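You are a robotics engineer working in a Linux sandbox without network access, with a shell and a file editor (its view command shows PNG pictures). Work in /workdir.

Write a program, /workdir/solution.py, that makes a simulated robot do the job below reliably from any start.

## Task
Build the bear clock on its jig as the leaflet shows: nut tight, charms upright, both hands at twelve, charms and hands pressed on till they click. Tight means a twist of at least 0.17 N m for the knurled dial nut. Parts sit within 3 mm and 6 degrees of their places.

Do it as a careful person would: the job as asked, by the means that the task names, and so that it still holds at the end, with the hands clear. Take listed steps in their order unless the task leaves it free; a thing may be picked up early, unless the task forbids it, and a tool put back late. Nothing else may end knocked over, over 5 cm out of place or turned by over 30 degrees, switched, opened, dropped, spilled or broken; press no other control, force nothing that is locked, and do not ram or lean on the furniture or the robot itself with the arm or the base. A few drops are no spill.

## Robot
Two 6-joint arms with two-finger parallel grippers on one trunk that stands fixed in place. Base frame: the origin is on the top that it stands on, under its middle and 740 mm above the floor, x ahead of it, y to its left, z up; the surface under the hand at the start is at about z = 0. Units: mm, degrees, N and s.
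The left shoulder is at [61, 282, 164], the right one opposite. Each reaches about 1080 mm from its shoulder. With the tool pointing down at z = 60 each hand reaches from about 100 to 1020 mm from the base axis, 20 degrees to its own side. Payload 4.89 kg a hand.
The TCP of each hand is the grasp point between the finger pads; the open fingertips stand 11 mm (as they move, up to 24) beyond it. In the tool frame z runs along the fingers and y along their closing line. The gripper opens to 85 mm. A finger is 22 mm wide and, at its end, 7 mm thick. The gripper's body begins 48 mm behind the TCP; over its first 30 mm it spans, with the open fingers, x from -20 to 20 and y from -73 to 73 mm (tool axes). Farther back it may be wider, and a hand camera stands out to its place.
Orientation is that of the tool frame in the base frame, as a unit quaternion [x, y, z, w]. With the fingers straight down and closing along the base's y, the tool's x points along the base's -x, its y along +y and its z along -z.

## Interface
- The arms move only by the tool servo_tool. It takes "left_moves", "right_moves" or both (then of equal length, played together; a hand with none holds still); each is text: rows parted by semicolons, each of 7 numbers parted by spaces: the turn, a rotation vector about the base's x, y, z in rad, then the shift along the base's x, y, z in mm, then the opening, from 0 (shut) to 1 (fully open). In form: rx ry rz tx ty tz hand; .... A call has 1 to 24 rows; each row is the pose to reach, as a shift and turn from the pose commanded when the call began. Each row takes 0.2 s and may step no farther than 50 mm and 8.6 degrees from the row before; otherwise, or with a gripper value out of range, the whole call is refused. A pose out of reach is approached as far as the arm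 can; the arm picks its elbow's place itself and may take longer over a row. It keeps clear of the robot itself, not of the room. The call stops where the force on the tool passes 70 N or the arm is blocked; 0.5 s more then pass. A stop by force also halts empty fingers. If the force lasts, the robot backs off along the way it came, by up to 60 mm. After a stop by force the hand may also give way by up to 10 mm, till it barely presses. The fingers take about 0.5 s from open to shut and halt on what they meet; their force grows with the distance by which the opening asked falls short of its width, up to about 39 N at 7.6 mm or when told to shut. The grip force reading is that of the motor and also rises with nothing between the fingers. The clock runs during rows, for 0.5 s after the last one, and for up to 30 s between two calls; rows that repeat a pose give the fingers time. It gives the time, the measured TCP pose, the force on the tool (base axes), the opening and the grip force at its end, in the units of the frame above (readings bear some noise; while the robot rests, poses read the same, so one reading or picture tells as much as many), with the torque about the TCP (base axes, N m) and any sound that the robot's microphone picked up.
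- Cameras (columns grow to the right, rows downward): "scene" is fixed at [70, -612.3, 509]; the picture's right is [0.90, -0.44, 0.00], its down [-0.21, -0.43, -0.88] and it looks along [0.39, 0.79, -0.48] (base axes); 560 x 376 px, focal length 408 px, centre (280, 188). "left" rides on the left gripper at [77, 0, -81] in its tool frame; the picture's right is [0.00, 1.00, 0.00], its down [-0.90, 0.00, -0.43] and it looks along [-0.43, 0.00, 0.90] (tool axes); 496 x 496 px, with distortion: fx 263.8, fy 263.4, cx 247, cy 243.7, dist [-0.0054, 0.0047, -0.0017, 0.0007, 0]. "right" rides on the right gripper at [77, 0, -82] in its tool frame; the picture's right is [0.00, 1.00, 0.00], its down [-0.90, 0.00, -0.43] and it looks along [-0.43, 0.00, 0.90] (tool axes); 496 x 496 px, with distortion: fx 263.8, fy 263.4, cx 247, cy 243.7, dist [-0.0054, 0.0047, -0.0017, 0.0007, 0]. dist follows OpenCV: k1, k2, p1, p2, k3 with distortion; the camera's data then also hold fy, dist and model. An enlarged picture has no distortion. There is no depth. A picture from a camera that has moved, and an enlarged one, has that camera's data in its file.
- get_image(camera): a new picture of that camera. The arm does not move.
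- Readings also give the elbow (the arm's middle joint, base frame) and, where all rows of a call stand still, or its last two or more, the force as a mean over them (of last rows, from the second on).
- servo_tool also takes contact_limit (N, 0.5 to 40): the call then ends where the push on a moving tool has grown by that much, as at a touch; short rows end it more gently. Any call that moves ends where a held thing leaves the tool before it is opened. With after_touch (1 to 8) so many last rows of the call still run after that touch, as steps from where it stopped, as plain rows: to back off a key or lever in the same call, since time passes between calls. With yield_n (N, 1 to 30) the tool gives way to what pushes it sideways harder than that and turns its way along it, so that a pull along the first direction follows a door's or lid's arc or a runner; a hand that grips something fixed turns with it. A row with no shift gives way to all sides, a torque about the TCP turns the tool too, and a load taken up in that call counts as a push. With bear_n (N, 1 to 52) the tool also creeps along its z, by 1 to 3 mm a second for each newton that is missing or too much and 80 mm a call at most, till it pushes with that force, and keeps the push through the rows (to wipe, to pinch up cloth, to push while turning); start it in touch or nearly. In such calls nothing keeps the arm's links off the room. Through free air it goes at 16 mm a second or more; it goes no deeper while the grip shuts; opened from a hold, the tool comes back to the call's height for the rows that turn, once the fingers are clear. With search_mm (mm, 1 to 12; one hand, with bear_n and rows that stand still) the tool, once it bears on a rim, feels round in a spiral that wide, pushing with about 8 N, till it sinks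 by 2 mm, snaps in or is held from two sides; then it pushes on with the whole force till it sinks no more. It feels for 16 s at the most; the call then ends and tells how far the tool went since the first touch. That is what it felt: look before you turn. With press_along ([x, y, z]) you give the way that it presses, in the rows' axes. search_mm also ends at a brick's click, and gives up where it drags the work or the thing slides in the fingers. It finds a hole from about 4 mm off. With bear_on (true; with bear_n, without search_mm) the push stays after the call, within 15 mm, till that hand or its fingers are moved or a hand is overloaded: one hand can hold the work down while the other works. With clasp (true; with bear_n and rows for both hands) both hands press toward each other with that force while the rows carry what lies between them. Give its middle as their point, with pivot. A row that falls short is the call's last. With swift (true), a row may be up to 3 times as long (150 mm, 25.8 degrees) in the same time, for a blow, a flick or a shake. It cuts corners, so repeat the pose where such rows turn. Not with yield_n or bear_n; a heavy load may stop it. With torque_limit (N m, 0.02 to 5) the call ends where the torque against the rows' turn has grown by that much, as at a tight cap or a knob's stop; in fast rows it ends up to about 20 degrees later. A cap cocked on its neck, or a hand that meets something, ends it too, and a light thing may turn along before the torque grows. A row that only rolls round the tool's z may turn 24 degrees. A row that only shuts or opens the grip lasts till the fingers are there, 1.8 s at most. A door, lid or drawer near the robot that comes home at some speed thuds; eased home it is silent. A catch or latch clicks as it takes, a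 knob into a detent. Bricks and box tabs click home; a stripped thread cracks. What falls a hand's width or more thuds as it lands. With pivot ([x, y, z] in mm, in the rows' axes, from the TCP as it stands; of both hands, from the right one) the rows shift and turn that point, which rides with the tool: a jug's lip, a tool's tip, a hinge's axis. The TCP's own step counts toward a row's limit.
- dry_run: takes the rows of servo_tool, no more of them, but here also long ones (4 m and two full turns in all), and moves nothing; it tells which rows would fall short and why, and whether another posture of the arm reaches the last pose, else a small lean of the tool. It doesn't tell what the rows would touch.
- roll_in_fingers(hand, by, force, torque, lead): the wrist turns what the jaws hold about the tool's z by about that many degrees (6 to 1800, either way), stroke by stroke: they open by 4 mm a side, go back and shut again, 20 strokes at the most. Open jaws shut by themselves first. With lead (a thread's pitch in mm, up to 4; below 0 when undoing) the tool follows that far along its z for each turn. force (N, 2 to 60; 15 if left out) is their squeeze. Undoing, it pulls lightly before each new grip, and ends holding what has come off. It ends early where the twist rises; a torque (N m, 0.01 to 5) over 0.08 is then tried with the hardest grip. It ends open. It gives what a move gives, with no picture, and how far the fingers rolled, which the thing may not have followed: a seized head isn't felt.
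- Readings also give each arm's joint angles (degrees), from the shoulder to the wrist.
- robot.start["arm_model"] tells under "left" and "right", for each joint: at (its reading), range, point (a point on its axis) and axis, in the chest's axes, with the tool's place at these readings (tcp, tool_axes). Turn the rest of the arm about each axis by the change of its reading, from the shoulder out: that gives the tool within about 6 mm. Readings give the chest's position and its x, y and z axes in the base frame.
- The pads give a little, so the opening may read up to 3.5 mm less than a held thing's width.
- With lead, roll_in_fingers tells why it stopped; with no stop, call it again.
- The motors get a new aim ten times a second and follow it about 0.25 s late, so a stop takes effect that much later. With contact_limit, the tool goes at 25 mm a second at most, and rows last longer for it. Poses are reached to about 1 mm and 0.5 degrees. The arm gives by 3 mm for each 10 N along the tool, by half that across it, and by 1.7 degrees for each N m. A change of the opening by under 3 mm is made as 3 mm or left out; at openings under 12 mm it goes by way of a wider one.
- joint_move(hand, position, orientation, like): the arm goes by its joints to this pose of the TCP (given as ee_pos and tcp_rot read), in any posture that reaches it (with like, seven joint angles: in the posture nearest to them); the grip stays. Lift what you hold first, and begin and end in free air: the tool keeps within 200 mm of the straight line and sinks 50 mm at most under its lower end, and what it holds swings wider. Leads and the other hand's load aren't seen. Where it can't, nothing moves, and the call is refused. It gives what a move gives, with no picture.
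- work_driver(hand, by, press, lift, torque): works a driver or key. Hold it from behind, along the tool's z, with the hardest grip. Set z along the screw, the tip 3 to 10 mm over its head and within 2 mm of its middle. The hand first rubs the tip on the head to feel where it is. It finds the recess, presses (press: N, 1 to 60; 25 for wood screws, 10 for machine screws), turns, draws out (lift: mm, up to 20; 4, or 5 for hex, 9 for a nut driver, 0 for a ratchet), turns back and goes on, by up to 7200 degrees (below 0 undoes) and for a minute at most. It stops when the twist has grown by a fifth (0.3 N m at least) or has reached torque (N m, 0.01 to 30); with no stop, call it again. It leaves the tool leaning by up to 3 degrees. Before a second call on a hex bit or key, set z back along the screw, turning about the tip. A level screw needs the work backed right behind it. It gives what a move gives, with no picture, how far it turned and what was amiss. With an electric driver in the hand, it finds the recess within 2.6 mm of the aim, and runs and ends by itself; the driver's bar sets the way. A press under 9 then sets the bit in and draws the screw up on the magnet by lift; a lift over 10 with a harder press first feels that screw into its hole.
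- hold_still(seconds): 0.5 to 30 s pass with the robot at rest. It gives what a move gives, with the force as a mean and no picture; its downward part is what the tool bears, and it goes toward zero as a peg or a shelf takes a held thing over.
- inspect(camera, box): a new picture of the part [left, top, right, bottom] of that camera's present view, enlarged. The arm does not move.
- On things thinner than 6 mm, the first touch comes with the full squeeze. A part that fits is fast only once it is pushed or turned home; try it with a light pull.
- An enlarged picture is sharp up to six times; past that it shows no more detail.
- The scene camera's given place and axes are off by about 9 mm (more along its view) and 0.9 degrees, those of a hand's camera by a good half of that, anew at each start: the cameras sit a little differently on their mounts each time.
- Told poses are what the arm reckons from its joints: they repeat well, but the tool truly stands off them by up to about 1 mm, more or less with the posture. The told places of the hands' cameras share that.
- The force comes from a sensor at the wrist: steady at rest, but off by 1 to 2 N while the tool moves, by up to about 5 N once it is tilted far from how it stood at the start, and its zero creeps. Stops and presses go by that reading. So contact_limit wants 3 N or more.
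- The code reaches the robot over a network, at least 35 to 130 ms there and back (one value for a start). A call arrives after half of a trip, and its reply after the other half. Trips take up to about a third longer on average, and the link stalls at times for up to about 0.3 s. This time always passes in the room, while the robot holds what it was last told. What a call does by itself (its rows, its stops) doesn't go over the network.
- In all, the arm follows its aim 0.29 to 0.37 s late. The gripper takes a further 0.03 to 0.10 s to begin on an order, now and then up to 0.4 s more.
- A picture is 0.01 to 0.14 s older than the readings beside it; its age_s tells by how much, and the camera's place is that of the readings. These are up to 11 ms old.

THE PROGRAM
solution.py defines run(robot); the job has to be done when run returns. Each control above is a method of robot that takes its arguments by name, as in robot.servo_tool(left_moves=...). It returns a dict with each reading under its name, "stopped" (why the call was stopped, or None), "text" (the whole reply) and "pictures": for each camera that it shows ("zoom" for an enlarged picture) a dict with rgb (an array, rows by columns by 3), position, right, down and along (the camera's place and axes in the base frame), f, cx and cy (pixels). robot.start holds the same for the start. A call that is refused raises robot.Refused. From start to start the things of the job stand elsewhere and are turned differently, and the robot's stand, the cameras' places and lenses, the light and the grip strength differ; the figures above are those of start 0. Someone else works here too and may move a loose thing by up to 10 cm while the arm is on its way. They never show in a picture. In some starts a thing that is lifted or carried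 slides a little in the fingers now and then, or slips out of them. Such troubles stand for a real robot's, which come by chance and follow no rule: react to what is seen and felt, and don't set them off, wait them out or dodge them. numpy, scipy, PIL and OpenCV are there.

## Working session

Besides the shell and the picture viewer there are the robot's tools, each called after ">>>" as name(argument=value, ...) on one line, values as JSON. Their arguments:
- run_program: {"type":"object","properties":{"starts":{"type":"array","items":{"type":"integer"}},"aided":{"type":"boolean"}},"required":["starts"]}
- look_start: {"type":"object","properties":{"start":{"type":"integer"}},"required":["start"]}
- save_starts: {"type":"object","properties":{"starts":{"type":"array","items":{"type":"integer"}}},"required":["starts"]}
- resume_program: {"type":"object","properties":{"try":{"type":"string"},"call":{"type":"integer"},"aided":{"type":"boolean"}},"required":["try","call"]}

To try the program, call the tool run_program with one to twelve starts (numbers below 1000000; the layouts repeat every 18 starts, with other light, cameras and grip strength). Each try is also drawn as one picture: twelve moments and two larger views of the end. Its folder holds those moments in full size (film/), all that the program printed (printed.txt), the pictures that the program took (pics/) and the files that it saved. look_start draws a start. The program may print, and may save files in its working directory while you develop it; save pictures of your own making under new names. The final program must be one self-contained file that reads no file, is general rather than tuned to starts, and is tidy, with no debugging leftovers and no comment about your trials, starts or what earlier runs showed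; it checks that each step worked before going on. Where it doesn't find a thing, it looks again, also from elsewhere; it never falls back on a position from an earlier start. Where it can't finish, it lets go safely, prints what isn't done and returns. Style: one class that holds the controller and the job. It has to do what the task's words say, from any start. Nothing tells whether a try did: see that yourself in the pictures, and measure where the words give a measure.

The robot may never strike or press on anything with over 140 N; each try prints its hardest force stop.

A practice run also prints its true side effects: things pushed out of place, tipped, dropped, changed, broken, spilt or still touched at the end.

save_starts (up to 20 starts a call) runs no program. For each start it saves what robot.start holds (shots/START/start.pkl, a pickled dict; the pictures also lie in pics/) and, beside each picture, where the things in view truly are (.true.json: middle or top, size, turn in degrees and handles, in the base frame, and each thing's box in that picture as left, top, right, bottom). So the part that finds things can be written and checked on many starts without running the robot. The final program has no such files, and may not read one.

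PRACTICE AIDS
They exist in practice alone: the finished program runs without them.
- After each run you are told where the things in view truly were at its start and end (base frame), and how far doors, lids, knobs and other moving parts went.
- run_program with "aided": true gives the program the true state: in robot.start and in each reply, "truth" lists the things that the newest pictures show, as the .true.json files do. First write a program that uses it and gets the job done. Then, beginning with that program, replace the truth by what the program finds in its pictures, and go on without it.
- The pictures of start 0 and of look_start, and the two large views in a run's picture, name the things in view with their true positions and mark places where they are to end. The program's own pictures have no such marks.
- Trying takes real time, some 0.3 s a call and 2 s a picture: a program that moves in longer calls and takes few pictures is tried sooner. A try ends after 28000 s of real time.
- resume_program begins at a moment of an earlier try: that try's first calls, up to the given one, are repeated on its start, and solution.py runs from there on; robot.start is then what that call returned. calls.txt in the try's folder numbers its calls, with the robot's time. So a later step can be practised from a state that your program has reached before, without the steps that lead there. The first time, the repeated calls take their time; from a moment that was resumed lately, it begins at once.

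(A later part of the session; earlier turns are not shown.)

```bash
cd /workdir && cat src/g_grasp.py
```

```text
    # ------------------------------------------------------------------------ picking up and putting down

    def gripper_gaps(self, tools, opening, bodies):
        """For each tool pose, how far the gripper stays from the bodies."""
        local = gripper_spheres(opening)
        centres = apply_each(tools, local[:, :3])
        near = [body for body in bodies if distance_to(body, tools[:, :3, 3]).min() < 190]
        return np.min([(distance_to(body, centres) - local[:, 3] - 4 * (local[:, 3] > 10)).min(1) for body in near], 0)

    def reachable(self, hand, tools, opening, bodies, margin=0.7, load=NO_LOAD):
        return self.clearance(hand, joints_for(hand, tools), bodies, opening, load).min() > margin

    def round_part(self, part):
        """The obstacles that count while a loose part is being taken."""
        others = [hint.place for group in self.hints.values() for hint in group]
        return (self.obstacles(["clutter"] + ["movement"] * (part.kind == "movement"))
                + [column(shift(*place), 17, -10, 9) for place in others if 60 < np.linalg.norm(place - part.pose[:3, 3]) < 200])

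    def round_seat(self, kind):
        """The obstacles that count while a part is being seated."""
        return self.obstacles(["clutter", "spindle", "movement"] + ["jig"] * (kind == "movement"))

    def can_seat(self, hand, kind, seated, width, margin):
        return (self.reachable(hand, [seated, shift(z=50) @ seated], width + 5, self.round_seat(kind), margin)
                and self.reachable(hand, shift(z=-15) @ seated, width, []))

    def crowd(self, part):
        """Points round a part at which all its pictures show some other thing."""
        steps = np.arange(-54, 55, 3.0)
        points = apply(part.pose, KINDS[part.kind].middle) + np.array(list(product(steps, steps, (-8, -3, 2, 7))))
        points = points[points[:, 2] > 1]
        for picture in part.pictures:
            own = cv2.dilate(silhouette(picture, KINDS[part.kind].layers, part.pose), np.ones((15, 15), np.uint8)) > 0
            if len(points):
                points = points[sample(membership(picture, "other") * ~own * (1 - picture.robot), project(picture, points)) > 0.6]
        return points

    def grip_costs(self, part, tools, widths):
        """What it costs to take a part with the tool in each pose: for leaning, for neighbours and for earlier failures."""
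        costs, crowd = np.degrees(np.arccos(np.clip(-tools[:, 2, 2], -1, 1))) / 25, self.crowd(part)
        for index, (tool, width) in enumerate(zip(tools, widths)):
            x, y, z = apply(inverse(tool), crowd).T
            costs[index] += min(40, ((np.abs(x) < 13) & (np.abs(y) < (width + PLAY) / 2 + 9) & (z < fingertip(width) + 1)).sum()) / 4
        for failed in self.failed_grips:
            costs += 3 * (np.linalg.norm(tools[:, :3, 3] - failed[:3, 3], axis=1) < 25) * (np.abs(tools[:, :3, 1] @ failed[:3, 1]) > 0.95)
        return costs

    def grip_choices(self, part, seat):
        """Clear ways to take a part, the best first: (hand, grip, whether it can go straight to its seat)."""
        grips = [grip for grip in KINDS[part.kind].grips if (part.pose @ grip.pose)[2, 2] < -0.3]
        yield from self.clear_grips(part, seat, grips)
        for roll in (14, 26):
            yield from self.clear_grips(part, seat, [askew(grip, side * roll) for grip in grips if grip.plain for side in (1, -1)])

    def clear_grips(self, part, seat, grips):
        local = np.array([grip.approach for grip in grips])
        widths, pitches, plain, costs = np.array([(grip.width, grip.pitch, grip.plain, grip.cost) for grip in grips]).T
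        tools, place = part.pose @ local, part.pose[:3, 3]
        bodies = self.round_part(part)
        usable, direct = np.ones(len(grips), bool), (plain > 0) & (np.abs(pitches) <= 10 * (part.kind in CLICKING))
        for width in np.unique(widths.round()):
            group = widths.round() == width
            usable[group] = np.minimum(*(self.gripper_gaps(tools[group], width + extra, bodies) for extra in (0, PLAY))) > 0.9
            group &= usable & direct
            if group.any():
                direct[group] = self.gripper_gaps(seat @ local[group], width + 5, self.round_seat(part.kind)) > 0.9
        costs[usable] += self.grip_costs(part, tools[usable], widths[usable])
        costs += np.maximum(pitches / 25, -pitches / 12)
        choices = []
        for hand in self.calibrated:
            at_part, at_seat = joints_for(hand, tools)[:, 5], joints_for(hand, seat @ local)[:, 5]
            fetching = costs + self.awkwardness(hand, place) + np.abs(at_part - self.joints(hand)[5]) / 300
            seating = fetching + self.awkwardness(hand, seat[:3, 3]) + np.abs(at_seat - at_part) / 300 + np.abs(pitches) / 10
            choices += [(fetching[index] + 7.5, index, hand, False) for index in np.flatnonzero(usable & np.isfinite(fetching))]
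            choices += [(seating[index] - part.relayed * 20, index, hand, True) for index in np.flatnonzero(usable & direct & np.isfinite(seating))]
        for cost, index, hand, straight in sorted(choices):
            tool, width = tools[index], widths[index]
            way = [tool, tool @ shift(z=-20), tool @ shift(z=-STANDOFF), shift(z=12) @ tool @ shift(z=-STANDOFF)]
            if self.reachable(hand, way, width + PLAY, bodies) and (not straight or self.can_seat(hand, part.kind, seat @ local[index], width, 0.7)):
                self.note("grip", hand, straight, "cost", cost, "dir", round(yaw_of(local[index] @ DOWN)), "pitch", pitches[index], "own", grips[index].cost)  #dev
                yield hand, grips[index], straight

    def approach(self, part, seat):
        """Goes to the stand-off of the best grip that an arm gets to. Returns that choice, or three times None."""
        balked = []
        for hand, grip, straight in self.grip_choices(part, seat):
            standoff = part.pose @ grip.approach @ shift(z=-STANDOFF)
            if not any(hand == other and apart(standoff, pose)[1] < 25 for other, pose in balked):
                self.set_opening(hand, grip.width + PLAY)
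                if self.travel(hand, standoff, ["movement"] * (part.kind == "movement")) and self.attainable(hand, [part.pose @ grip.approach]):
                    return hand, grip, straight
                balked.append((hand, standoff))
            if len(balked) > 6:
                break
        return None, None, None

    def holding(self, hand):
        return self.width(hand) > 6 and self.opening[hand] == 0

    def let_go(self, hand, play=7.0):
        self.set_opening(hand, self.width(hand) + play)
        self.load[hand] = NO_LOAD

    def lower_till_borne(self, hand):
        """Lowers what the hand holds till something bears it."""
        if self.holding(hand):
            now = self.tool(hand)
            self.slide(hand, shift(z=fingertip(0) - now[2, 3]) @ now, step=4, contact_limit=4)

    def close_on(self, hand, goal, width):
        """Feels forward to a pose and shuts the fingers. Tells whether they hold something of the width."""
        opening = self.opening[hand]
        self.slide(hand, goal @ shift(z=-20))
        self.slide(hand, goal, step=4, rest=1, contact_limit=6)
        self.note("down", (self.tool(hand) - goal)[:3, 3], self.state["stopped"] is not None)  #dev
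        if apart(self.tool(hand), goal)[0] < 2.5:
            self.set_opening(hand, 0)
            self.note("shut", self.width(hand), width)  #dev
            if abs(self.width(hand) - width) < 4:
                return True
            self.set_opening(hand, opening)
        self.failed_grips.append(goal)
        self.slide(hand, goal @ shift(z=-STANDOFF), step=15)
        return False

    def pick(self, hand, part, grip):
        """From the stand-off, checks that the part is still there and lifts it. Tells whether it is held.

        A part that is hidden or glares from here is taken once a second look has found it unmoved.
        """
        model = KINDS[part.kind]
        picture = self.photograph(hand, apply(part.pose, model.middle), model.length[1] + 45)
        pose, merit = fit_part([picture], part.kind, part.pose, (4, 4, 0.02, 0.02, 0.02, 3))
        self.note("standoff", merit, _show(pose), (pose - part.pose)[:3, 3])  #dev
        if merit < 0.4:
            pose = part.pose
            self.unconfirmed.append(pose[:3, 3])
            if (np.linalg.norm(self.unconfirmed - pose[:3, 3], axis=1) < 3).sum() < 2:
                return False
        if not self.close_on(hand, pose @ grip.approach, grip.width):
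            return False
        self.follow(hand, [shift(z=rise) @ pose @ grip.approach @ shift(z=-back) for rise, back in ((4, 0), (12, 0), (12, 18), (12, STANDOFF))])
        self.load[hand] = spheres_at(apply(inverse(grip.pose), model.hull[::len(model.hull) // 24]), 3)
        return self.holding(hand)

    def take(self, part, seat):
        """Picks a part up: returns the hand, the grip and whether it suits the seat. If that fails, looks again and returns three times None."""
        hand, grip, straight = self.approach(part, seat)
        if hand is None:
            self.note("NO GRIP", part.kind, _show(part.pose))  #dev
            self.nudge(part)
        elif self.pick(hand, part, grip):
            return hand, grip, straight
        self.recover(self.active, part.kind, part.pose[:3, 3])
        return None, None, None

    def ways_out(self, start, bodies):
        """The level directions in which a part can slide from a point, those that lead to most room first."""
        ways = lifted(ring(1, 24), 0)
        tracks = start + np.arange(0, NUDGE + 1, 10)[:, None, None] * ways
        below, above = (np.min([distance_to(body, tracks + [0, 0, rise]) for body in bodies[1:] + PEDESTALS], 0) for rise in (0, 62))
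        out = np.min([np.linalg.norm((tracks - shoulder)[..., :2], axis=2) for shoulder in SHOULDER.values()], 0)
        merit = np.minimum(below, 30) + np.minimum(above, 40) + np.minimum(out, 300)
        good = (below.min(0) > np.clip(below[0] - 2, 0, 16)) & (merit[-1] > merit[0] - 1)
        return ways[good][np.argsort(self.random.uniform(0, 8, 24)[good] - merit[-1, good])]

    def nudges(self, part):
        """Clear ways to push a part toward more room with the shut fingers: the hand and the tool's poses."""
        hull, middle = apply(part.pose, KINDS[part.kind].hull), apply(part.pose, KINDS[part.kind].middle) * [1, 1, 0]
        bodies, spheres, bottom, top = self.round_part(part), gripper_spheres(0), hull[:, 2].min(), hull[:, 2].max()
        tools = np.array([turn("z", bearing) @ turn("y", lean) @ turn("z", spin) @ DOWN @ shift(z=-fingertip(0))
                          for lean, bearing, spin in product(range(8, 70, 12), range(0, 360, 20), range(0, 360, 45))])
        centres = apply_each(tools, spheres[:, :3])
        for way, height in product(self.ways_out(middle + [0, 0, bottom + 3], bodies), (bottom + 3, top - 7)):
            lift = height - centres[:, spheres[:, 3] == 0, 2].min(1)
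            low = centres[..., 2] - spheres[:, 3] + lift[:, None] < top
            back = np.where(low, centres @ way + spheres[:, 3], -np.inf).max(1) - ((hull - middle) @ way).min() + 2
            starts = tools.copy()
            starts[:, :3, 3] += middle + np.outer(lift, [0, 0, 1]) - np.outer(back, way)
            strokes = np.stack([starts @ shift(z=-STANDOFF), starts, shift(*way * NUDGE) @ starts], 1)
            clear = np.min([self.gripper_gaps(strokes[:, index], 0, bodies) for index in range(3)], 0) > 0.9
            for stroke, hand in product(strokes[clear][np.argsort(back[clear])], self.calibrated):
                if self.reachable(hand, stroke, 0, bodies):
                    yield hand, stroke
                    break

    def nudge(self, part):
        """Pushes a part that no grip reaches out of its corner."""
        for _, (hand, (standoff, start, end)) in zip(range(6), self.nudges(part)):
            self.note("NUDGE", hand, _show(start @ DOWN), (end - start)[:3, 3])  #dev
            self.set_opening(hand, 2)
            if self.travel(hand, standoff) and self.attainable(hand, [start, between(start, end, 0.5)]):
                if not self.slide(hand, start, step=4, rest=1, contact_limit=5):
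                    self.slide(hand, end, step=4, contact_limit=6)
                self.slide(hand, self.tool(hand) @ shift(z=-STANDOFF), step=15)
                self.set_opening(hand, 25)
                return

    def measure_held(self, hand, kind, held):
        """How a part sits in the fingers, starting from how it is thought to; None if it cannot be told."""
        model = KINDS[kind]
        picture = self.photograph(hand, apply(self.tool(hand) @ held, model.middle), model.length[1] + 25)
        tool, pads = self.tool(hand), shift(z=fingertip(self.width(hand)) - 3)
        best = fit_part([picture], kind, tool @ held, (2, 2, 2, 0.03, 0.03, 5), tool)
        first = best[1]  #dev
        for x, z, angle in product((0, -4, 4), (0, 4), (0, -15, 15)):
            if best[1] < 0.7 or (x, z, angle) == (0, 0, 0):
                guess = tool @ shift(x, 0, z) @ pads @ turn("y", angle) @ inverse(pads) @ held
                pose, merit = fit_part([picture], kind, guess, (3, 3, 3, 0.5, 5, 10), tool)
                best = max(best, (pose, merit - 0.06), key=lambda found: found[1])
        self.note("held", first, best[1], apply(inverse(tool) @ best[0], model.middle) - apply(held, model.middle), np.degrees(rotation_between(held, inverse(tool) @ best[0])))  #dev
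        return inverse(tool) @ best[0] if best[1] > 0.35 else None

    def free_spots(self, seat):
        """Places on the bare table from which a hand can take a part to the seat, the best first."""
        hand = min(self.calibrated, key=lambda hand: self.awkwardness(hand, seat[:3, 3]) - 1.4 * (hand != self.active))
        spots = np.array([(x, self.jig[1, 3] - SIDE[self.main] * y, 0) for x in range(180, 601, 20) for y in range(-60, 501, 20)], float)
        spots = spots[np.abs(np.linalg.norm(spots - SHOULDER[hand], axis=1) - 570) < 240]
        room = np.min([distance_to(body, spots + [0, 0, 5]) for body in self.obstacles(("table", "clutter")) + PEDESTALS], 0)
        for group in self.hints.values():
            for hint in group:
                room = np.minimum(room, np.linalg.norm(spots - hint.place, axis=1) - 35)
        bare = np.zeros(len(spots))
        around = spots[:, None] + lifted(np.vstack([ring(12, 6), ring(26, 12), ring(40, 18)]), 0)
        for picture in self.bench:
            table = (np.hypot(picture.colours[..., 0], picture.colours[..., 1]) < 0.12) * (1 - picture.robot)
            bare = np.maximum(bare, sample(table.astype(np.float32), project(picture, around)).mean(1))
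        merit = np.minimum(room, 70) + 300 * bare - np.linalg.norm(spots - seat[:3, 3], axis=1) / 20 + self.random.uniform(0, 10, len(spots))
        return spots[room > 20][np.argsort(-merit[room > 20])]

    def set_down(self, hand, kind, held, seat):
        """Puts the held part on a free spot, as nearly face up as the gripper allows."""
        model, opening, bodies = KINDS[kind], self.width(hand) + 7, self.obstacles(("clutter",))
        face, spheres, spots = held[:3, 2], gripper_spheres(opening), self.free_spots(seat)
        by_faces = int(abs(face[1]) > 0.7)
        wanted = np.degrees(np.arctan2(face[by_faces], -face[2]))
        spots = spots[np.linalg.norm(spots - SHOULDER[hand], axis=1) < 900][:40]
        for short, spot, yaw in product((0, 20, 40, 50, 60, 80, 100, 110, 120), spots, self.random.permutation(12) * 30):
            tool = turn("z", yaw) @ turn("yx"[by_faces], wanted - np.sign(wanted) * min(short, abs(wanted))) @ DOWN
            if short == 0:
                tool = twist([0, 0, 0, *np.degrees(np.cross(tool[:3, :3] @ face, [0, 0, 1]))]) @ tool
            lowest = apply(tool @ held, model.hull)[:, 2].min()
            drop = max(0.0, lowest + 1 - (apply(tool, spheres[:, :3])[:, 2] - 1.2 * spheres[:, 3]).min())
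            tool = shift(*(spot - apply(tool @ held, model.middle))[:2], drop - lowest) @ tool
            way = [shift(z=45) @ tool, tool, shift(z=8) @ tool @ shift(z=-STANDOFF)]
            if drop < 1.5 + min(short, 60) / 5 and self.reachable(hand, way, opening, bodies, 0.5) and self.travel(hand, way[0]):
                self.note("set down", spot, "short", short, "lean", wanted, "drop", drop)  #dev
                self.slide(hand, shift(z=6) @ tool)
                self.slide(hand, shift(z=-3 * (drop == 0)) @ tool, step=1.2, contact_limit=3.5)
                self.let_go(hand)
                self.slide(hand, way[2], step=15)
                self.hints[kind].append(Record(place=spot + [0, 0, 10], votes=RELAYED))
                self.nut_face = tool[:3, :3] @ face if kind == "nut" else self.nut_face
                return
            if not self.holding(hand):
                return self.recover(hand, kind, self.tool(hand)[:3, 3])
        raise RuntimeError("there is no room to put the %s down" % kind)

    def recover(self, hand, kind, place):
        """After a part was missed or lost: looks afresh round the place where it was."""
        self.note("RECOVER", kind, place, self.state["stopped"])  #dev
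        self.load[hand] = NO_LOAD
        if self.opening[hand] == 0:
            self.set_opening(hand, 25)
        self.forget(kind, place)
        self.gather_hints(self.look_round(hand, [*place[:2], 10], 360, 480, [25, 25]))
```

```bash
cd /workdir && cat src/h_fit.py src/i_dial.py
```

```text
    # ------------------------------------------------------------------------ fitting small parts

    def seat_of(self, kind, offset):
        return (self.jig if kind == "movement" else self.dial) @ offset

    def sight_seat(self, hand, kind, offset, hiding):
        """Measures a seat from where the hand is, by the jig or the dial; the part itself is at hiding."""
        seat = self.seat_of(kind, offset)
        picture = self.photograph(hand, seat[:3, 3], 340)
        for name, pose in [(kind, hiding)] + [(name, self.dial @ place) for name, place in self.mounted]:
            picture.robot[cv2.dilate(silhouette(picture, KINDS[name].layers, pose), np.ones((5, 5), np.uint8)) > 0] = 1
        base, agreement, _ = fit_pose([picture], seat @ inverse(offset), printed(JIG_EDGES if kind == "movement" else DIAL_EDGES),
                                      [5, 4, 3, 2, 1.5, 1, 0.7], slack=[3, 3, 1, 0.1, 0.1, 3])
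        self.note("base", agreement, _show(base))  #dev
        if agreement < 0.4:
            return seat
        if kind != "movement":
            self.dial = planar(*base[:2, 3], DIAL_TOP, yaw_of(base))
        return base @ offset

    def hold_over(self, hand, kind, offset, held):
        """Carries a part over its seat and measures both.

        Returns how the part is held, and the tool's pose with the part seated, which is None
        where the part sits too badly in the fingers.
        """
        above = shift(z=ENTRY[kind] + 24) @ self.seat_of(kind, offset) @ inverse(held)
        measured = self.measure_held(hand, kind, held) if self.travel(hand, above) and self.holding(hand) else None
        if measured is None:
            return held, None
        seat = self.sight_seat(hand, kind, offset, self.tool(hand) @ measured)
        if KINDS[kind].period == 1:
            measured = measured @ turn("z", yaw_of(inverse(self.tool(hand) @ measured) @ seat))
        seated = seat @ inverse(measured)
        fits = tilt_of(seated @ DOWN) < (5 if kind == "nut" else 25) and self.can_seat(hand, kind, seated, self.width(hand), -1.5)
        return measured, seated if fits else None

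    def bring(self, kind, offset):
        """Fetches a part to above its seat. Returns the hand, how the part is held and the tool's pose with it seated."""
        for _ in range(12):
            seat = self.seat_of(kind, offset)
            hand, grip, straight = self.take(self.locate(kind), seat)
            if hand is None:
                continue
            if kind == "movement":
                self.room["movement"] = []
            held, seated = self.hold_over(hand, kind, offset, inverse(grip.pose)) if straight else (inverse(grip.pose), None)
            if seated is not None:
                return hand, held, seated
            self.put_aside(hand, kind, held, seat)
        raise RuntimeError("the %s cannot be brought to its place" % kind)

    def put_aside(self, hand, kind, held, seat):
        """Puts the held part down for a better grip, or looks for it if it is gone."""
        if self.holding(hand):
            measured = self.measure_held(hand, kind, held)
            self.set_down(hand, kind, held if measured is None else measured, seat)
        else:
            self.recover(hand, kind, self.tool(hand)[:3, 3])

    def clicked(self):
        return self.heard.rfind("snap") > self.heard.rfind("pop")

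    def push(self, hand, seated, force):
        """Pushes down toward a pose till the force is felt. Returns by how much the tool is short."""
        goal = shift(z=-3 - force / 3) @ seated
        self.slide(hand, goal, step=max(1.0, apart(self.tool(hand), goal)[0] / 21), contact_limit=force)
        self.note("pushed", force, (self.tool(hand) - seated)[:3, 3], self.heard.split(), self.state["stopped"] is None and self.state["text"][-330:])  #dev
        return self.tool(hand)[2, 3] - seated[2, 3]

    def insert(self, hand, kind, seated, feel):
        """Lowers the held part into its seat; with feel, it feels round for the way in. Returns by how much it is short."""
        force, above = 22 if kind in CLICKING else 7, shift(z=ENTRY[kind] + 3) @ seated
        self.slide(hand, above)
        self.settle(hand, above)
        self.heard = ""
        short = self.push(hand, seated, force)
        if feel and short > 2.5 and not self.clicked() and self.holding(hand):
            self.follow(hand, [self.tool(hand)] * 2, bear_n=force, search_mm=3, press_along=[0, 0, -1])
            short = self.tool(hand)[2, 3] - seated[2, 3]
            self.note("SEARCHED", (self.tool(hand) - seated)[:3, 3], self.heard.split())  #dev
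        if kind in CLICKING and short < 4.5 and not self.clicked():
            short = self.push(hand, seated, 32)
        return 0.0 if self.clicked() else short

    def place(self, kind, offset):
        """Brings a part into its seat and lets go. Returns the hand and how it held the part, None if it did not go in."""
        hand, held, seated = self.bring(kind, offset)
        for attempt in range(3):
            short = self.insert(hand, kind, seated, attempt > 0)
            upside_down = kind == "nut" and short < -3
            if short < 2.5 and not upside_down:
                self.let_go(hand, 6)
                self.slide(hand, shift(z=STANDOFF) @ self.tool(hand), step=12)
                return hand, held
            self.slide(hand, shift(z=ENTRY[kind] + 24) @ seated, step=10)
            held, seated = (held @ NUT_FLIP, None) if upside_down else self.hold_over(hand, kind, offset, held)
            if seated is None:
                break
        self.put_aside(hand, kind, held, self.seat_of(kind, offset))
        return hand, None

    def inspect_seat(self, hand, kind, offset):
        """From above a seat: its pose and that of the part in it, which is None if none is seen."""
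        model = KINDS[kind]
        seat = self.sight_seat(hand, kind, offset, self.seat_of(kind, offset))
        picture = self.photograph(hand, apply(seat, model.middle), model.length[1] + 30)
        best = None, 0.4
        for yaw in sorted(range(-63, 64, 7), key=abs)[:None if kind in POINTERS else 9]:
            if best[1] < 0.65:
                found = fit_part([picture], kind, seat @ turn("z", yaw), (0.15, 0.15, 2, 0.05, 0.05, 6))
                best = max(best, found, key=lambda one: one[1])
        self.note("seated", kind, best[1], best[0] is not None and _show(inverse(seat) @ best[0]))  #dev
        return seat, best[0]

    def turn_home(self, hand, pose, seat, held, width):
        """Takes a seated part again and turns it upright."""
        start = planar(*seat[:2, 3], pose[2, 3], yaw_of(pose)) @ inverse(held)
        self.opening[hand] = width + 6
        self.slide(hand, start @ shift(z=-STANDOFF), rest=3)
        if self.close_on(hand, start, width):
            self.slide(hand, planar(*seat[:2, 3], pose[2, 3], yaw_of(seat)) @ inverse(held), rest=2)
            self.let_go(hand, 6)
            self.slide(hand, shift(z=STANDOFF) @ self.tool(hand), step=12)

    def press_on(self, hand, kind, seat):
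        """Presses on the top of a part with the fingertips."""
        above, opening = self.tool(hand), self.opening[hand]
        touching = planar(*apply(seat, [0, 0, KINDS[kind].layers[0][2] + 0.5 + fingertip(0)]), yaw_of(above @ DOWN)) @ DOWN
        self.set_opening(hand, 6)
        self.slide(hand, shift(z=9) @ touching, rest=1)
        self.push(hand, touching, 38)
        self.slide(hand, above, step=12)
        self.set_opening(hand, opening)

    def retouch(self, hand, kind, offset, held):
        """Turns and presses a seated part till a picture shows that it sits right. Tells whether it does."""
        width, before, overshoot, presses = self.opening[hand] - 6, 0.0, 0.0, 0
        for attempt in range(9):
            if kind in POINTERS:
                self.set_opening(hand, FULL_OPENING)
            seat, pose = self.inspect_seat(hand, kind, offset)
            if pose is None and not self.clicked():
                return False
            error = np.eye(4) if pose is None else inverse(seat) @ pose
            wrong = wrap(yaw_of(error), KINDS[kind].period)
            if abs(wrong) > (3.5 if attempt < 4 else 5):
                self.note("TURN HOME")  #dev
                before, overshoot = wrong, overshoot + 3 if abs(wrong - before) < 2 else 1.0
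                self.turn_home(hand, pose, seat @ turn("z", -np.sign(wrong) * overshoot), held, width)
            elif kind in CLICKING and not self.clicked() and (presses < 2 or error[2, 3] > 0.8):
                self.note("PRESS ON")  #dev
                presses += 1
                self.press_on(hand, kind, seat)
            else:
                return True
        return False

    def fit(self, kind, offset):
        """Mounts a part and returns the hand that did."""
        for _ in range(5):
            hand, held = self.place(kind, offset)
            if held is not None:
                if self.retouch(hand, kind, offset, held):
                    return hand
                if self.clicked():
                    break
                self.recover(hand, kind, self.seat_of(kind, offset)[:3, 3])
        raise RuntimeError("the %s does not sit right in its place" % kind)

    # ------------------------------------------------------------------------ the dial

    def relocate_dial(self):
        """Looks at the dial afresh, first where it is thought to be."""
        hand = min(self.calibrated, key=lambda hand: self.awkwardness(hand, self.dial[:3, 3]) + 3 * (hand != self.active))
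        pictures = self.look_round(hand, self.dial[:3, 3], 400, 480, (25, 25))
        pose, agreement, _ = fit_pose(pictures, self.dial, printed(DIAL_EDGES), [8, 5, 3, 2, 1])
        self.note("dial again", agreement, _show(pose))  #dev
        for slant in (None, 22, 35):
            if agreement < 0.55:
                pictures += self.overview(slant) if slant else []
                pose = self.find_dial(pictures)
                agreement = float(pose is not None)
        if pose is None:
            raise RuntimeError("the dial is nowhere to be seen")
        self.dial, self.room["dial"] = pose, dial_solids(pose)
        if self.block is None and (tilt_of(pose) > 5 or pose[2, 3] < 60):
            self.find_block(pictures + self.bench)

    def sight_spindle(self):
        """The dial's seat, from how the movement lies in its nest."""
        nest = self.jig @ shift(z=NEST_FLOOR)
        pictures = self.look_round(self.main, apply(nest, [0, 0, 20]), 240, 170, (28, 28))
        pose, merit = fit_part(pictures, "movement", nest, (2, 2, 1, 0.02, 0.02, 2))
        self.note("spindle", merit, _show(inverse(nest) @ pose))  #dev
        if merit < 0.35:
            raise RuntimeError("the movement is no longer in its nest")
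        return planar(*pose[:2, 3], DIAL_TOP, yaw_of(pose))

    def lifting_way(self, grip, tool):
        """Tool poses that take the gripped dial into the air."""
        if not grip.hinged:
            return [shift(z=rise) @ tool for rise in np.linspace(6, max(60, 150 - self.dial[2, 3]), 14)]
        ear = self.dial @ grip.ear
        upright = planar(*ear[:3, 3], yaw_of(ear))
        way = [between(ear, upright, min(1, index / 8)) for index in range(len(RAISING))]
        way = [shift(*upright[:3, :3] @ (step[:3, 3] * [1 - grip.drag, 1, 1])) @ pose @ inverse(ear) @ tool for pose, step in zip(way, RAISING)]
        return way + [shift(z=rise) @ way[-1] for rise in range(10, 91, 16)]

    def dial_grips(self, seat):
        """The hands and grips with which the dial can be taken and seated, the best first."""
        bodies, round_seat = self.obstacles(("clutter", "dial")), self.obstacles(("clutter", "dial", "jig", "spindle"))
        for grip, hand in product(ear_grips(), sorted(self.calibrated, key=lambda hand: hand != self.main)):
            tool = shift(z=2.5 * grip.hinged) @ self.dial @ grip.pose
            way, steps = self.lifting_way(grip, tool), LAYING[::2] if grip.hinged else [shift(z=80)]
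            if (self.reachable(hand, [tool, *way[::3]], EAR_WIDTH, bodies)
                    and (not grip.hinged or self.reachable(hand, way[-7:], EAR_WIDTH, [], 0.7, spheres_at(hanging(grip), 30)))
                    and self.reachable(hand, [tool, tool @ shift(z=-STANDOFF)], 80, bodies)
                    and self.reachable(hand, [seat @ at_ear(grip, step) @ grip.pose for step in [*steps, np.eye(4)]], 70, round_seat)):
                self.note("dial grip", hand, grip.hinged, grip.drag, _show(grip.pose @ DOWN))  #dev
                yield hand, grip

    def take_dial(self, hand, grip):
        """From the stand-off, checks that the dial is still there and lifts it. Tells whether it is held."""
        picture = self.photograph(hand, self.dial[:3, 3], 900)
        pose, agreement, _ = fit_pose([picture], self.dial, printed(DIAL_EDGES), [4, 3, 2, 1], slack=[3, 3, 1, 0.3, 0.3, 3])
        self.note("dial standoff", agreement, _show(pose))  #dev
        if agreement < 0.4:
            return False
        self.dial = planar(*pose[:2, 3], 9, yaw_of(pose)) if pose[2, 3] < 11.5 and tilt_of(pose) < 1.5 else pose
        if not self.close_on(hand, self.dial @ grip.pose, EAR_WIDTH):
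            return False
        self.follow(hand, self.lifting_way(grip, self.tool(hand)))
        self.room["dial"] = []
        return self.holding(hand)

    def measure_dial(self, hand, held):
        """How the dial sits in the fingers; as it was thought to, if the picture does not tell."""
        picture = self.photograph(hand, apply(self.tool(hand), [40, 0, 0]), 900)
        tool = self.tool(hand)
        fits = [fit_pose([picture], tool @ turn("y", droop) @ turn("z", yaw) @ held, printed(DIAL_EDGES), [6, 4, 3, 2, 1, 0.7])
                for droop, yaw in [*product((0, -6, 6), (0, -4, 4)), *product((-12, 12, -19, 19), [0])]]
        pose, agreement, _ = max(fits, key=lambda found: found[1])
        self.note("dial held", agreement, _show(pose), _show(inverse(tool @ held) @ pose))  #dev
        return inverse(tool) @ pose if agreement > 0.4 else held

    def carry_dial(self, hand, grip, seat):
        """Carries the lifted dial to above the spindle. Returns how it is held, or None if it does not get there."""
        if grip.hinged:
            way = [seat @ at_ear(grip, step) @ grip.pose for step in LAYING]
            self.load[hand] = spheres_at(hanging(grip), 8)
            there = self.travel(hand, way[0], pace=0.5) and not self.slide(hand, way[1], step=12) and not self.follow(hand, way[2:])
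            held = inverse(grip.pose) @ at_ear(grip, turn("y", -28))
        else:
            held = self.measure_dial(hand, inverse(grip.pose))
            self.load[hand] = spheres_at(apply(held, DIAL_POINTS), 7.1)
            there = self.travel(hand, shift(z=70) @ seat @ inverse(held), pace=0.5)
        return held if there and self.holding(hand) else None

    def lower_dial(self, hand, grip, seat, held):
        """Threads the dial over the spindle and on to the boss, measuring it on the way. Tells whether it is down."""
        def tool_at(height):
            return seat @ at_ear(grip, shift(-0.0013 * height ** 2 * grip.hinged, 0, height)) @ inverse(level)

        def swung(height):
            return level @ at_ear(grip, turn("y", -grip.hinged * height / 3.8))

        top = 92 if grip.hinged else 48
        for heights in ([top], [top], np.arange(top, 20, -3), np.arange(20, -1, -2)):
            held = self.measure_dial(hand, held)
            swing = np.degrees(np.arcsin((self.tool(hand) @ held @ grip.ear)[2, 0])) * grip.hinged
            level = held @ at_ear(grip, turn("y", swing))
            if not self.holding(hand) or apart(self.tool(hand), tool_at(heights[0]))[0] > (45 if heights[0] == top else 12):
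                return False
            self.slide(hand, tool_at(heights[0]), step=6, rest=1)
            self.follow(hand, [tool_at(height) for height in [*heights, heights[-1]]], contact_limit=8)
            held = swung(heights[-1])
        for radius in (1.0, 2.0, 3.0, None):
            proud = (self.tool(hand) @ self.measure_dial(hand, held))[2, 3] - DIAL_TOP
            if radius is None or not 2.5 < proud < 10:
                return proud < 2.5
            self.note("WIGGLE", radius)  #dev
            self.follow(hand, [seat @ planar(x, y, 0, radius * (-1) ** (step // 3)) @ inverse(level)
                               for step, (x, y) in enumerate(ring(radius, 18))] + [tool_at(0)] * 2)

    def seat_dial(self, hand, grip, seat):
        """Puts the lifted dial on the movement and lets go."""
        held = self.carry_dial(hand, grip, seat)
        above = self.tool(hand)
        for _ in range(3 * (held is not None)):
            if self.lower_dial(hand, grip, seat, held) or not self.holding(hand):
                break
            self.note("DIAL RETRY")  #dev
            self.slide(hand, above, step=6)
        else:
            self.lower_till_borne(hand)
        self.dial = seat if held is not None else planar(*(above @ inverse(grip.pose))[:2, 3], 30, 0)
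        self.let_go(hand, 16)
        self.slide(hand, self.tool(hand) @ shift(z=-STANDOFF - 10), step=10)

    def mount_dial(self):
        self.make_room()
        origin, seat = self.dial[:3, 3], self.sight_spindle()
        for _ in range(9):
            self.relocate_dial()
            distance, angle = apart(self.dial, seat)
            if distance < 3 and angle < 4:
                self.dial = planar(*self.dial[:2, 3], DIAL_TOP, yaw_of(self.dial))
                self.gather_hints(self.look_round(self.main, [*origin[:2], 20], 420, 520, (25, 25)))
                return self.make_room()
            for hand, grip in self.dial_grips(seat):
                self.set_opening(hand, 80)
                if self.travel(hand, self.dial @ grip.pose @ shift(z=-STANDOFF)) and self.attainable(hand, [self.dial @ grip.pose]):
                    if self.take_dial(hand, grip):
                        self.seat_dial(hand, grip, seat)
                    break
        raise RuntimeError("the dial does not go on to the movement")
```

```bash
cd /workdir && export OMP_NUM_THREADS=1 && cat t_hard.py t_hard3.py t_cem.py | cut -c1-260; ls runs | tail -14; ls runs/030_start62 | head -30
```

```text
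from lib import *
from collections import Counter
def restore(run,call):
    R=rec(run); b=offline(R['start']); st=pickle.load(open(f'runs/{run}/state_{call}.pkl','rb')); st.pop('where',0); vars(b).update(st)
    b.state=[c[2] for c in R['calls'][:call-R['first']] if 'left_ee_pos' in c[2]][-1]; b.room['mast']=MAST; b.bench=pickle.load(open(f'runs/{run}/bench.pkl','rb')); return b
def exam(run,b,kind,call):
    P=[p for p in develop(run) if p.call<=call][-2:]; views=[]
    for p in P:
        s=sorted(b.sightings(p,kind),key=lambda s:np.linalg.norm(s.place-p.target)); views+=[(p,s[0].outline)] if s else []
    pose,m=b.recognise(kind,P,views,P[-1].target); g=b.floating(kind,pose)
    return Record(kind=kind,pose=shift(z=-g*(g<2.5))@pose,pictures=P,relayed=False)
if __name__=='__main__':
  if not os.path.exists('tmp/hard.pkl'):
    C=[]
    for run,st,kind,call in (('024_start7',398,'bear',442),('024_start17',510,'heart',539),('024_start5',526,'star',532)):
        b=restore(run,st); p=exam(run,b,kind,call); p.pictures=[]; C.append((run,st,p))
    pickle.dump(C,open('tmp/hard.pkl','wb'))
  for run,st,part in pickle.load(open('tmp/hard.pkl','rb')):
    b=restore(run,st); print(run,part.kind,show(part.pose),part.pose[:3,2].round(2)); m=KINDS[part.kind]
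    for ign in (['clutter'],['clutter','dial','mounted']):
      bodies=b.obstacles(ign)
      for roll,off in ((0,0),(0,6),(15,0),(15,6),(30,0),(30,6)):
        res=Counter()
        for sr,so in {(roll,off),(-roll,off),(roll,-off),(-roll,-off)}:
          G=[g for g in m.grips if (part.pose@g.pose)[2,2]<-.3]
          for w in {round(g.width) for g in G}:
            H=[g for g in G if round(g.width)==w]; tip=shift(z=fingertip(w)-4)
            T=np.array([part.pose@g.pose@tip@turn('x',sr)@shift(so)@inverse(tip) for g in H])
            ok=np.minimum(*(b.gripper_gaps(T,w+e,bodies) for e in (0,PLAY)))>.9
            res['free']+=ok.sum()
            for h in SIDE:
              if ok.any():
                c=np.min([b.clearance(h,joints_for(h,T[ok]@shift(z=-d)),bodies,w+PLAY,NO_LOAD) for d in (0,40)],0)>.7
                res[h]+=c.sum()
                if c.any(): res[h+' lean']=min(res[h+' lean'] or 99,int(np.degrees(np.arccos(-T[ok][c][:,2,2].min())))+1)
        print('  ',len(ign),roll,off,{k:int(v) for k,v in res.items()})
from t_hard import *
C=pickle.load(open('tmp/hard.pkl','rb'))
def lying(b,kind,x,y,yaw,tilt,az):
    T=shift(x,y)@turn('z',az)@turn('x',tilt)@turn('z',yaw-az)@shift(*-KINDS[kind].middle); T=shift(z=40)@T
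    return Record(kind=kind,pose=shift(z=-apply(T,KINDS[kind].hull)[:,2].min())@T,pictures=[],relayed=False)
def report(b,part,extra=''):
    t=time.time(); N=[]; b.note=lambda *a:N.append(a)
    got=[c for _,c in zip(range(2),b.grip_choices(part,b.dial@shift(86,0,-7.5)))]
    print(part.kind,show(part.pose),extra,'%.1fs'%(time.time()-t),[(h,s,g.pitch,round(apart(g.pose,g.approach)[1]),round(float(n[4]),1)) for (h,g,s),n in zip(got,N)])
if __name__=='__main__':
  for run,st,part in C: report(restore(run,st),part)
  b=restore('024_start6',158); b.room['spindle']=[]; print(show(b.jig),b.calibrated)
  for x,y,yaw in ((89,581,-19),(141,509,-149),(193,404,-73)):
    for tilt,az in ((0,0),(31,0),(31,120),(31,240)): report(b,lying(b,'bear',x,y,yaw,tilt,az),az)
def nrep(b,part):
    t=time.time(); got=[c for _,c in zip(range(3),b.nudges(part))]
    print('   nudge %.1fs'%(time.time()-t),[(h,show(s[1]@DOWN),(s[2]-s[1])[:2,3].round()) for h,s in got])
from t_hard import *
RIM=DIAL_EDGES[:np.argmax(np.hypot(*DIAL_EDGES[:,:2].T)<100)]
OUT=lambda d:RIM[:,:3]+d*np.cross(RIM[:,3:],[0,0,1])
PRINT=lifted(np.vstack([ring(9,8,(80.2,91.5)),ring(9,8,(-80.2,91.5)),ring(1,8)*[21,16]+[0,-32]]),0)
HALO=lifted(np.vstack([ring(19,8,(79,90)),ring(19,8,(-79,90)),ring(1,8)*[36,31]+[0,-32]]),0)
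SH=[(OUT(-5)[::2],1),(OUT(9)[::2],-1),(PRINT,-1),(HALO,1)]
def lean_dial(pictures,pose,random):
    points=np.vstack([p for p,_ in SH]); weights=np.concatenate([np.full(len(p),s/len(p)) for p,s in SH])
    fields=[cv2.blur((2*pale_wood(p)-1).astype(np.float32)*(1-p.robot),(5,5)) for p in pictures]
    best=np.zeros((1,6))
    for spread in 0.68**np.arange(8):
        ch=best[random.integers(len(best),size=500)]+spread*random.normal(0,[10,10,25,20,20,8],(500,6))
        poses=np.array([pose@twist(c) for c in ch]); pts=apply_each(poses,points)
        sc=sum(sample(f,project(p,pts))@weights for p,f in zip(pictures,fields))
        best=ch[np.argsort(-sc)[:12]]
    return pose@twist(best[0]),sc.max()
if __name__=='__main__':
  P=pickle.load(open('tmp/d62.pkl','rb')); rnd=np.random.default_rng(0); ims=[]
  for G in (P,P[:2]):
    for h in (69,40,9):
        s,T=match_plan(G,pale_wood,DIAL_PLAN,h,range(0,360,6)); t=time.time()
        g,sc=lean_dial(G,shift(z=h)@T,rnd); p,a,_=fit_pose(G,g,printed(DIAL_EDGES),[9,6,4,3,2],FREE)
        print(h,show(T),round(time.time()-t,1),show(g),round(sc,2),show(p),round(a,2))
        if h==40: ims+=[overlay(q,apply(p,DIAL_EDGES[:,:3]),overlay(q,apply(g,np.vstack([PRINT,HALO])),None,(255,0,0))) for q in (P[0],P[-1])]
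  sheet(ims,'tmp/a.png',4,400)
028_start6
029_start6
030_start56
030_start58
030_start61
030_start62
030_start63
030_start64
030_start65
030_start67
030_start68
030_start69
030_start70
030_start71
bench.pkl
calls.txt
film
film.png
log.txt
pics
printed.txt
rec.pkl
solution.py
state_54.pkl
state_95.pkl
```

```bash
cd /workdir && cat src/e_survey.py; grep -n "def \|^[A-Z_]* =" src/b_models.py src/c_vision.py | cut -c1-170
```

```text
    # ------------------------------------------------------------------------ the survey

    def find_jig(self):
        """Looks along the bench till the jig is seen; the arm on its side becomes the main one."""
        pictures = []
        middle = self.tool("left")[1, 3] - 140
        for slant, across in product((10, 28), (0, -300, 300, -600, -900)):
            hand = "left" if middle + across > -100 else "right"
            pictures += self.look_round(hand, [330, middle + across, 0], 520, 760, [slant])
            merit, pose = max((search(group, pale_wood, JIG_PLAN, JIG_EDGES, BOARD_TOP, range(0, 90, 3), calibrate=True)
                               for group in (pictures[-1:], pictures)[:len(pictures)]), key=lambda found: found[0], default=(0, None))
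            self.note("jig", merit)  #dev
            if merit > 0.8 and hand != ("left" if pose[1, 3] > 0 else "right"):
                hand = OTHER[hand]
                pictures += self.look_round(hand, pose[:3, 3], 520, 760, [slant])
            if merit > 0.8:
                self.room["jig"] = jig_solids(pose)
                pose, close = self.calibrate(hand, pose, JIG_EDGES)
                if pose is not None:
                    self.jig = best_quarter(close, pose, FULL_WALL_EDGES)
                    self.main, self.room["jig"] = hand, jig_solids(self.jig)
                    return
        raise RuntimeError("the jig is nowhere to be seen")

    def calibrate(self, hand, pose, edges):
        """Finds how a hand's camera sits, from several views of one board.

        Returns the board's pose, or None if the views do not agree, and the pictures.
        """
        pictures = self.look_round(hand, pose[:3, 3] + [0, 0, BOARD_TOP], 300, 300, (32, 20, 32, 20, 32))
        pose, agreement, error = fit_pose(pictures, pose, printed(edges), [12, 12, 8, 5, 3, 2, 1, 1], FLAT, True)
        self.note("calibrated", hand, agreement, _show(pose), error[:3, 3])  #dev
        if agreement < 0.28 or len(pictures) < 3:
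            return None, pictures
        self.calibrated.add(hand)
        self.mount_error[hand] = self.mount_error[hand] @ error
        for picture in pictures:
            picture.camera = picture.told @ self.mount_error[hand]
        return pose, pictures

    def overview(self, slant):
        """Pictures that cover the bench round the jig."""
        side, middle = SIDE[self.main], self.jig[1, 3]
        return [picture for x, y in ((180, 220), (490, 220), (490, -80), (490, -380), (180, -380), (180, -80))
                for picture in self.look_round(self.main, [x, middle + side * y, 0], 520, 560, [slant])]

    def find_dial(self, pictures):
        """The pose of the loose dial's face, or None."""
        found = [search(pictures, pale_wood, DIAL_PLAN, DIAL_EDGES, height, range(0, 360, 6), loose=True) for height in (69, 40, 9)]
        merit, pose = max(found, key=lambda one: one[0])
        self.note("dial", [round(m, 2) for m, _ in found], _show(pose))  #dev
        return pose if merit > 1.0 else None

    def find_block(self, pictures):
        """Looks for the block that is meant to bear the loose dial, when the dial is not on it."""
        found = [search(pictures, dark_wood, BLOCK_PLAN, BLOCK_EDGES, 60, [yaw], [(self.jig, 130), (self.dial, 60)]) for yaw in range(0, 90, 10)]
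        merit, pose = max(found, key=lambda one: one[0])
        self.note("block", merit, _show(pose))  #dev
        if merit > 0.7:
            self.block, self.room["block"] = pose, [solid(pose, 50, 50, 0, 60)]

    def survey(self):
        """Finds the jig and maps what stands round it."""
        self.find_jig()
        side, (x, y) = SIDE[self.main], self.jig[:2, 3]
        self.room["walls"] = walls(x + 495, y - 640, y + 640)
        pictures = self.overview(22)
        score, leaflet = match_plan(pictures, paper, LEAFLET_PLAN, 0, range(-130, -49, 2))
        self.note("leaflet", score, _show(leaflet))  #dev
        self.dial = self.find_dial(pictures)
        if self.dial is None:
            pictures += self.overview(8)
            self.dial = self.find_dial(pictures)
        if self.dial is None:
            raise RuntimeError("the dial is nowhere to be seen")
        self.room["dial"] = dial_solids(self.dial)
        self.room["block"] = [column(shift(*self.dial[:2, 3]), 75, 0, self.dial[2, 3] - 9)]
        if tilt_of(self.dial) > 5 or self.dial[2, 3] < 60:
            self.find_block(pictures)
        merit, rack = search(pictures, pale_wood, RACK_PLAN, RACK_EDGES, RACK_TOP, range(0, 180, 3),
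                             [(self.jig, 150), (self.dial, 130), (shift(x, y - side * 900), 350)])
        self.note("rack", merit, _show(rack))  #dev
        if merit > 0.75:
            self.rack, self.room["rack"] = rack, [solid(rack, 112, 84, 0, RACK_TOP)]
        if score > 0.45:
            right, left = sorted((y - side * 650, y + side * 520))
            self.room["leaflet"] = leaflet_solids(leaflet)
            self.room["unexplored"] = unexplored(-3000, right) + unexplored(left, 3000)
        self.bench = pictures
        self.gather_hints(pictures)
        for pose, edges in ((self.jig, JIG_EDGES), (self.rack, RACK_EDGES)):
            if len(self.calibrated) < 2 and pose is not None and np.linalg.norm(pose[:3, 3] - SHOULDER[OTHER[self.main]]) < 1050:
                self.calibrate(OTHER[self.main], pose, edges)
src/b_models.py:5:def ring(radius, count=24, centre=(0, 0), first=0.0):
src/b_models.py:10:def rectangle(half_x, half_y, centre=(0, 0)):
src/b_models.py:14:def mirrored(right_half):
src/b_models.py:19:def lifted(outline, height):
src/b_models.py:23:def along(outline, height, count):
src/b_models.py:33:def circle(radius, height, count, centre=(0, 0)):
src/b_models.py:37:def hour_mark(hour):
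src/b_models.py:43:POSTS = ring(99.3, 8, first=22.5)
src/b_models.py:44:EAR_POSES = [turn("z", bearing) @ shift(115.9, 0, -4.5) for bearing in (48.75, 131.25)]
src/b_models.py:45:EARS = np.array([ear[:2, 3] for ear in EAR_POSES])
src/b_models.py:46:EAR_WIDTH = 54.0
src/b_models.py:47:DIAL_POINTS = lifted(np.vstack([ring(104, 40), ring(60, 14), [[0, 0]], *(ring(22, 8, ear) for ear in EARS)]), -4.5)
src/b_models.py:48:RACK_HOLES = [(56 * (across - 1.5), 56 * (row - 1), 6 - row) for across in range(4) for row in range(3)]
src/b_models.py:50:JIG_EDGES = np.vstack([along(rectangle(112, 112), BOARD_TOP, 64), along(rectangle(36.4, 36.4), 52, 24)]
src/b_models.py:53:FULL_WALL_EDGES = np.array([[x, y, 52, 1, 0, 0] for x in range(-10, 11, 2) for y in (-28.8, -36.4)], float)
src/b_models.py:54:RACK_EDGES = np.vstack([along(rectangle(112, 84), RACK_TOP, 56)] + [circle(r, RACK_TOP, 8, (x, y)) for x, y, r in RACK_HOLES])
src/b_models.py:55:BLOCK_EDGES = along(rectangle(50, 50), 60, 40)
src/b_models.py:56:HANGER_EDGES = np.array([row for row in along(rectangle(10.2, 11.7, (0, 37.7)), 4, 80) if row[1] > 30])
src/b_models.py:57:DIAL_RIM = np.vstack([[row for row in circle(108, 0, 90) if np.linalg.norm(EARS - row[:2], axis=1).min() > 30]]
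src/b_models.py:59:MUZZLE = ring(1, 12) * [22, 16] + [0, -43]
src/b_models.py:60:DIAL_EDGES = np.vstack(
src/b_models.py:65:JIG_PLAN = [(rectangle(126, 126), -1), (rectangle(112, 112), 1), (rectangle(48, 48), 0), (rectangle(34, 34), -1)]
src/b_models.py:66:RACK_PLAN = [(rectangle(126, 98), -1), (rectangle(112, 84), 1)]
src/b_models.py:67:BLOCK_PLAN = [(rectangle(76, 76), -1), (rectangle(50, 50), 1)]
src/b_models.py:68:DIAL_PLAN = ([(ring(122, 48), -1)] + [(ring(41, 24, ear), -1) for ear in EARS] + [(ring(108, 48), 1)]
src/b_models.py:71:LEAFLET_PLAN = [(rectangle(250, 18), -1), (rectangle(210, 9, (0, 9)), 1)]
src/b_models.py:74:DIAL_SPOTS = ([(DIAL_RIM[::2, :3] + step * np.cross(DIAL_RIM[::2, 3:], [0, 0, 1]), sign) for step, sign in ((-5, 1), (9, -1))]
src/b_models.py:81:STAR = np.vstack([np.array([[0.87, 15.26], [0, 16.14], [-0.87, 15.26], [-4.63, 7.71], [-5.9, 6.78]]) @ turn("z", -72 * point)[:2, :2]
src/b_models.py:83:HEART = mirrored([[0, -12.62], [2.22, -11.76], [3.95, -10.14], [8.94, -5.19], [10.54, -3.48], [12.05, -1.67], [13.29, 0.35], [14.14, 2.55],
src/b_models.py:86:BEAR = mirrored([[0, -13.2], [4.28, -13.42], [6.47, -13.28], [8.64, -12.72], [10.67, -11.83], [12.51, -10.63], [14.07, -9.07], [15.09, -7.16],
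src/b_models.py:89:BEAR_FACE = np.vstack([along(ring(1, 48) * [4.84, 3.85] + [0, -4.22], 17.25, 28)] + [circle(1.67, 17.25, 12, (x, 9.32)) for x in (-11.54, 11.54)])
src/b_models.py:90:HOUR_BLADE = mirrored([[0, 6], [2.9, 6], [5.45, 35.9], [0, 49.6]])
src/b_models.py:91:MINUTE_BLADE = mirrored([[0, 6], [2.85, 6], [3.88, 55], [0, 68.2]])
src/b_models.py:95:BITES = ((5, 0), (3.2, 0), (1.5, 0), (3.5, 5), (3.5, -5), (2.2, 8.3), (2.2, -8.3))
src/b_models.py:98:def grips_on(outline, height, directions):
src/b_models.py:118:def face_grips(height):
src/b_models.py:125:def askew(grip, roll):
src/b_models.py:131:def shape_of(layers, spacing=1.0):
src/b_models.py:140:def part_model(layers, length, area, directions=dict.fromkeys(range(0, 360, 6), 0), peg=0.0, period=360, front=(), details=(), hub=False):
src/b_models.py:150:def rounded_square(half, radius):
src/b_models.py:154:SPINDLE = [(ring(5, 16), 23.3, 33.7), (ring(3.1, 12), 33.7, 45.1), (ring(1.5, 8), 45.1, 53.2)]
src/b_models.py:155:ACROSS_BLADE = {side + aslant: abs(aslant) / 6 for side in (90, 270) for aslant in (0, -12, 12, -24, 24)}
src/b_models.py:156:KINDS = {
src/b_models.py:170:ENTRY = {"movement": 6.0, "nut": 22.5, "bear": 7.5, "heart": 7.5, "star": 7.5, "hour hand": 16.5, "minute hand": 8.0}
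src/b_models.py:172:NUT_FLIP = shift(z=9.8) @ turn("x", 180)
src/b_models.py:173:POINTERS = ("hour hand", "minute hand")
src/b_models.py:174:CLICKING = ("bear", "heart", "star", *POINTERS)
src/b_models.py:177:def ear_grips():
src/b_models.py:190:def at_ear(grip, change):
src/b_models.py:195:def hanging(grip):
src/b_models.py:200:def spheres_at(points, radius):
src/b_models.py:206:RAISING = [shift(*apply(turn("y", -angle), [224, 0, 0]) - [224, 0, 0]) for angle in range(4, 89, 4)]
src/b_models.py:207:LAYING = [shift(-245, 0, 255), shift(-240, 0, 190)] + [shift(*apply(turn("y", -angle), [215.5 - angle / 3.65, 0, 4.5]) - [217.4, 0, 5.6])
src/b_models.py:211:def jig_solids(pose):
src/b_models.py:216:def dial_solids(pose):
src/b_models.py:220:def leaflet_solids(pose):
src/b_models.py:225:def walls(ahead, right, left):
src/b_models.py:231:def unexplored(right, left):
src/c_vision.py:5:def camera_pose(shown):
src/c_vision.py:12:def project(picture, points, camera=None):
src/c_vision.py:18:def rays(picture, pixels):
src/c_vision.py:23:def on_plane(picture, pixels, height):
src/c_vision.py:28:def log_colours(rgb, blur=0.8):
src/c_vision.py:35:def table_tint(images):
src/c_vision.py:45:def colours(rgb, tint):
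src/c_vision.py:53:def ramp(values, zero, one):
src/c_vision.py:57:def sample(image, pixels, outside=0):
src/c_vision.py:63:def paint(mask, pixels, value=1):
src/c_vision.py:67:def robot_mask(picture):
src/c_vision.py:87:CELL = 4.0
src/c_vision.py:90:def pale_wood(picture):
src/c_vision.py:94:def dark_wood(picture):
src/c_vision.py:99:def paper(picture):
src/c_vision.py:104:def match_plan(pictures, colour, plan, height, yaws, avoid=()):
src/c_vision.py:135:def find_edges(picture, field, edges, pose, camera, reach):
src/c_vision.py:159:def fit_pose(pictures, pose, evidence, reaches, free=FREE, calibrate=False, slack=None):
src/c_vision.py:172:    def camera_of(index):
src/c_vision.py:175:    def misses(index, grain, points, pixels, normals):
src/c_vision.py:208:def printed(edges):
src/c_vision.py:213:def best_quarter(pictures, pose, edges):
src/c_vision.py:219:def lean_dial(pictures, pose):
src/c_vision.py:233:def search(pictures, colour, plan, edges, height, yaws, avoid=(), loose=False, calibrate=False):
src/c_vision.py:253:def membership(picture, kind):
src/c_vision.py:272:def blobs(picture, kind, depth):
src/c_vision.py:286:def silhouette(picture, layers, pose):
src/c_vision.py:295:def contour_edges(picture, shape, pose):
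src/c_vision.py:303:def fit_part(pictures, kind, pose, slack, axes=np.eye(4), by_colour=False):
src/c_vision.py:313:    def centred(edges):
src/c_vision.py:316:    def coloured(picture, now):
src/c_vision.py:321:    def sharp(picture, now):
src/c_vision.py:336:def attitudes(period):
src/c_vision.py:343:def guess_poses(views, kind, near):
```

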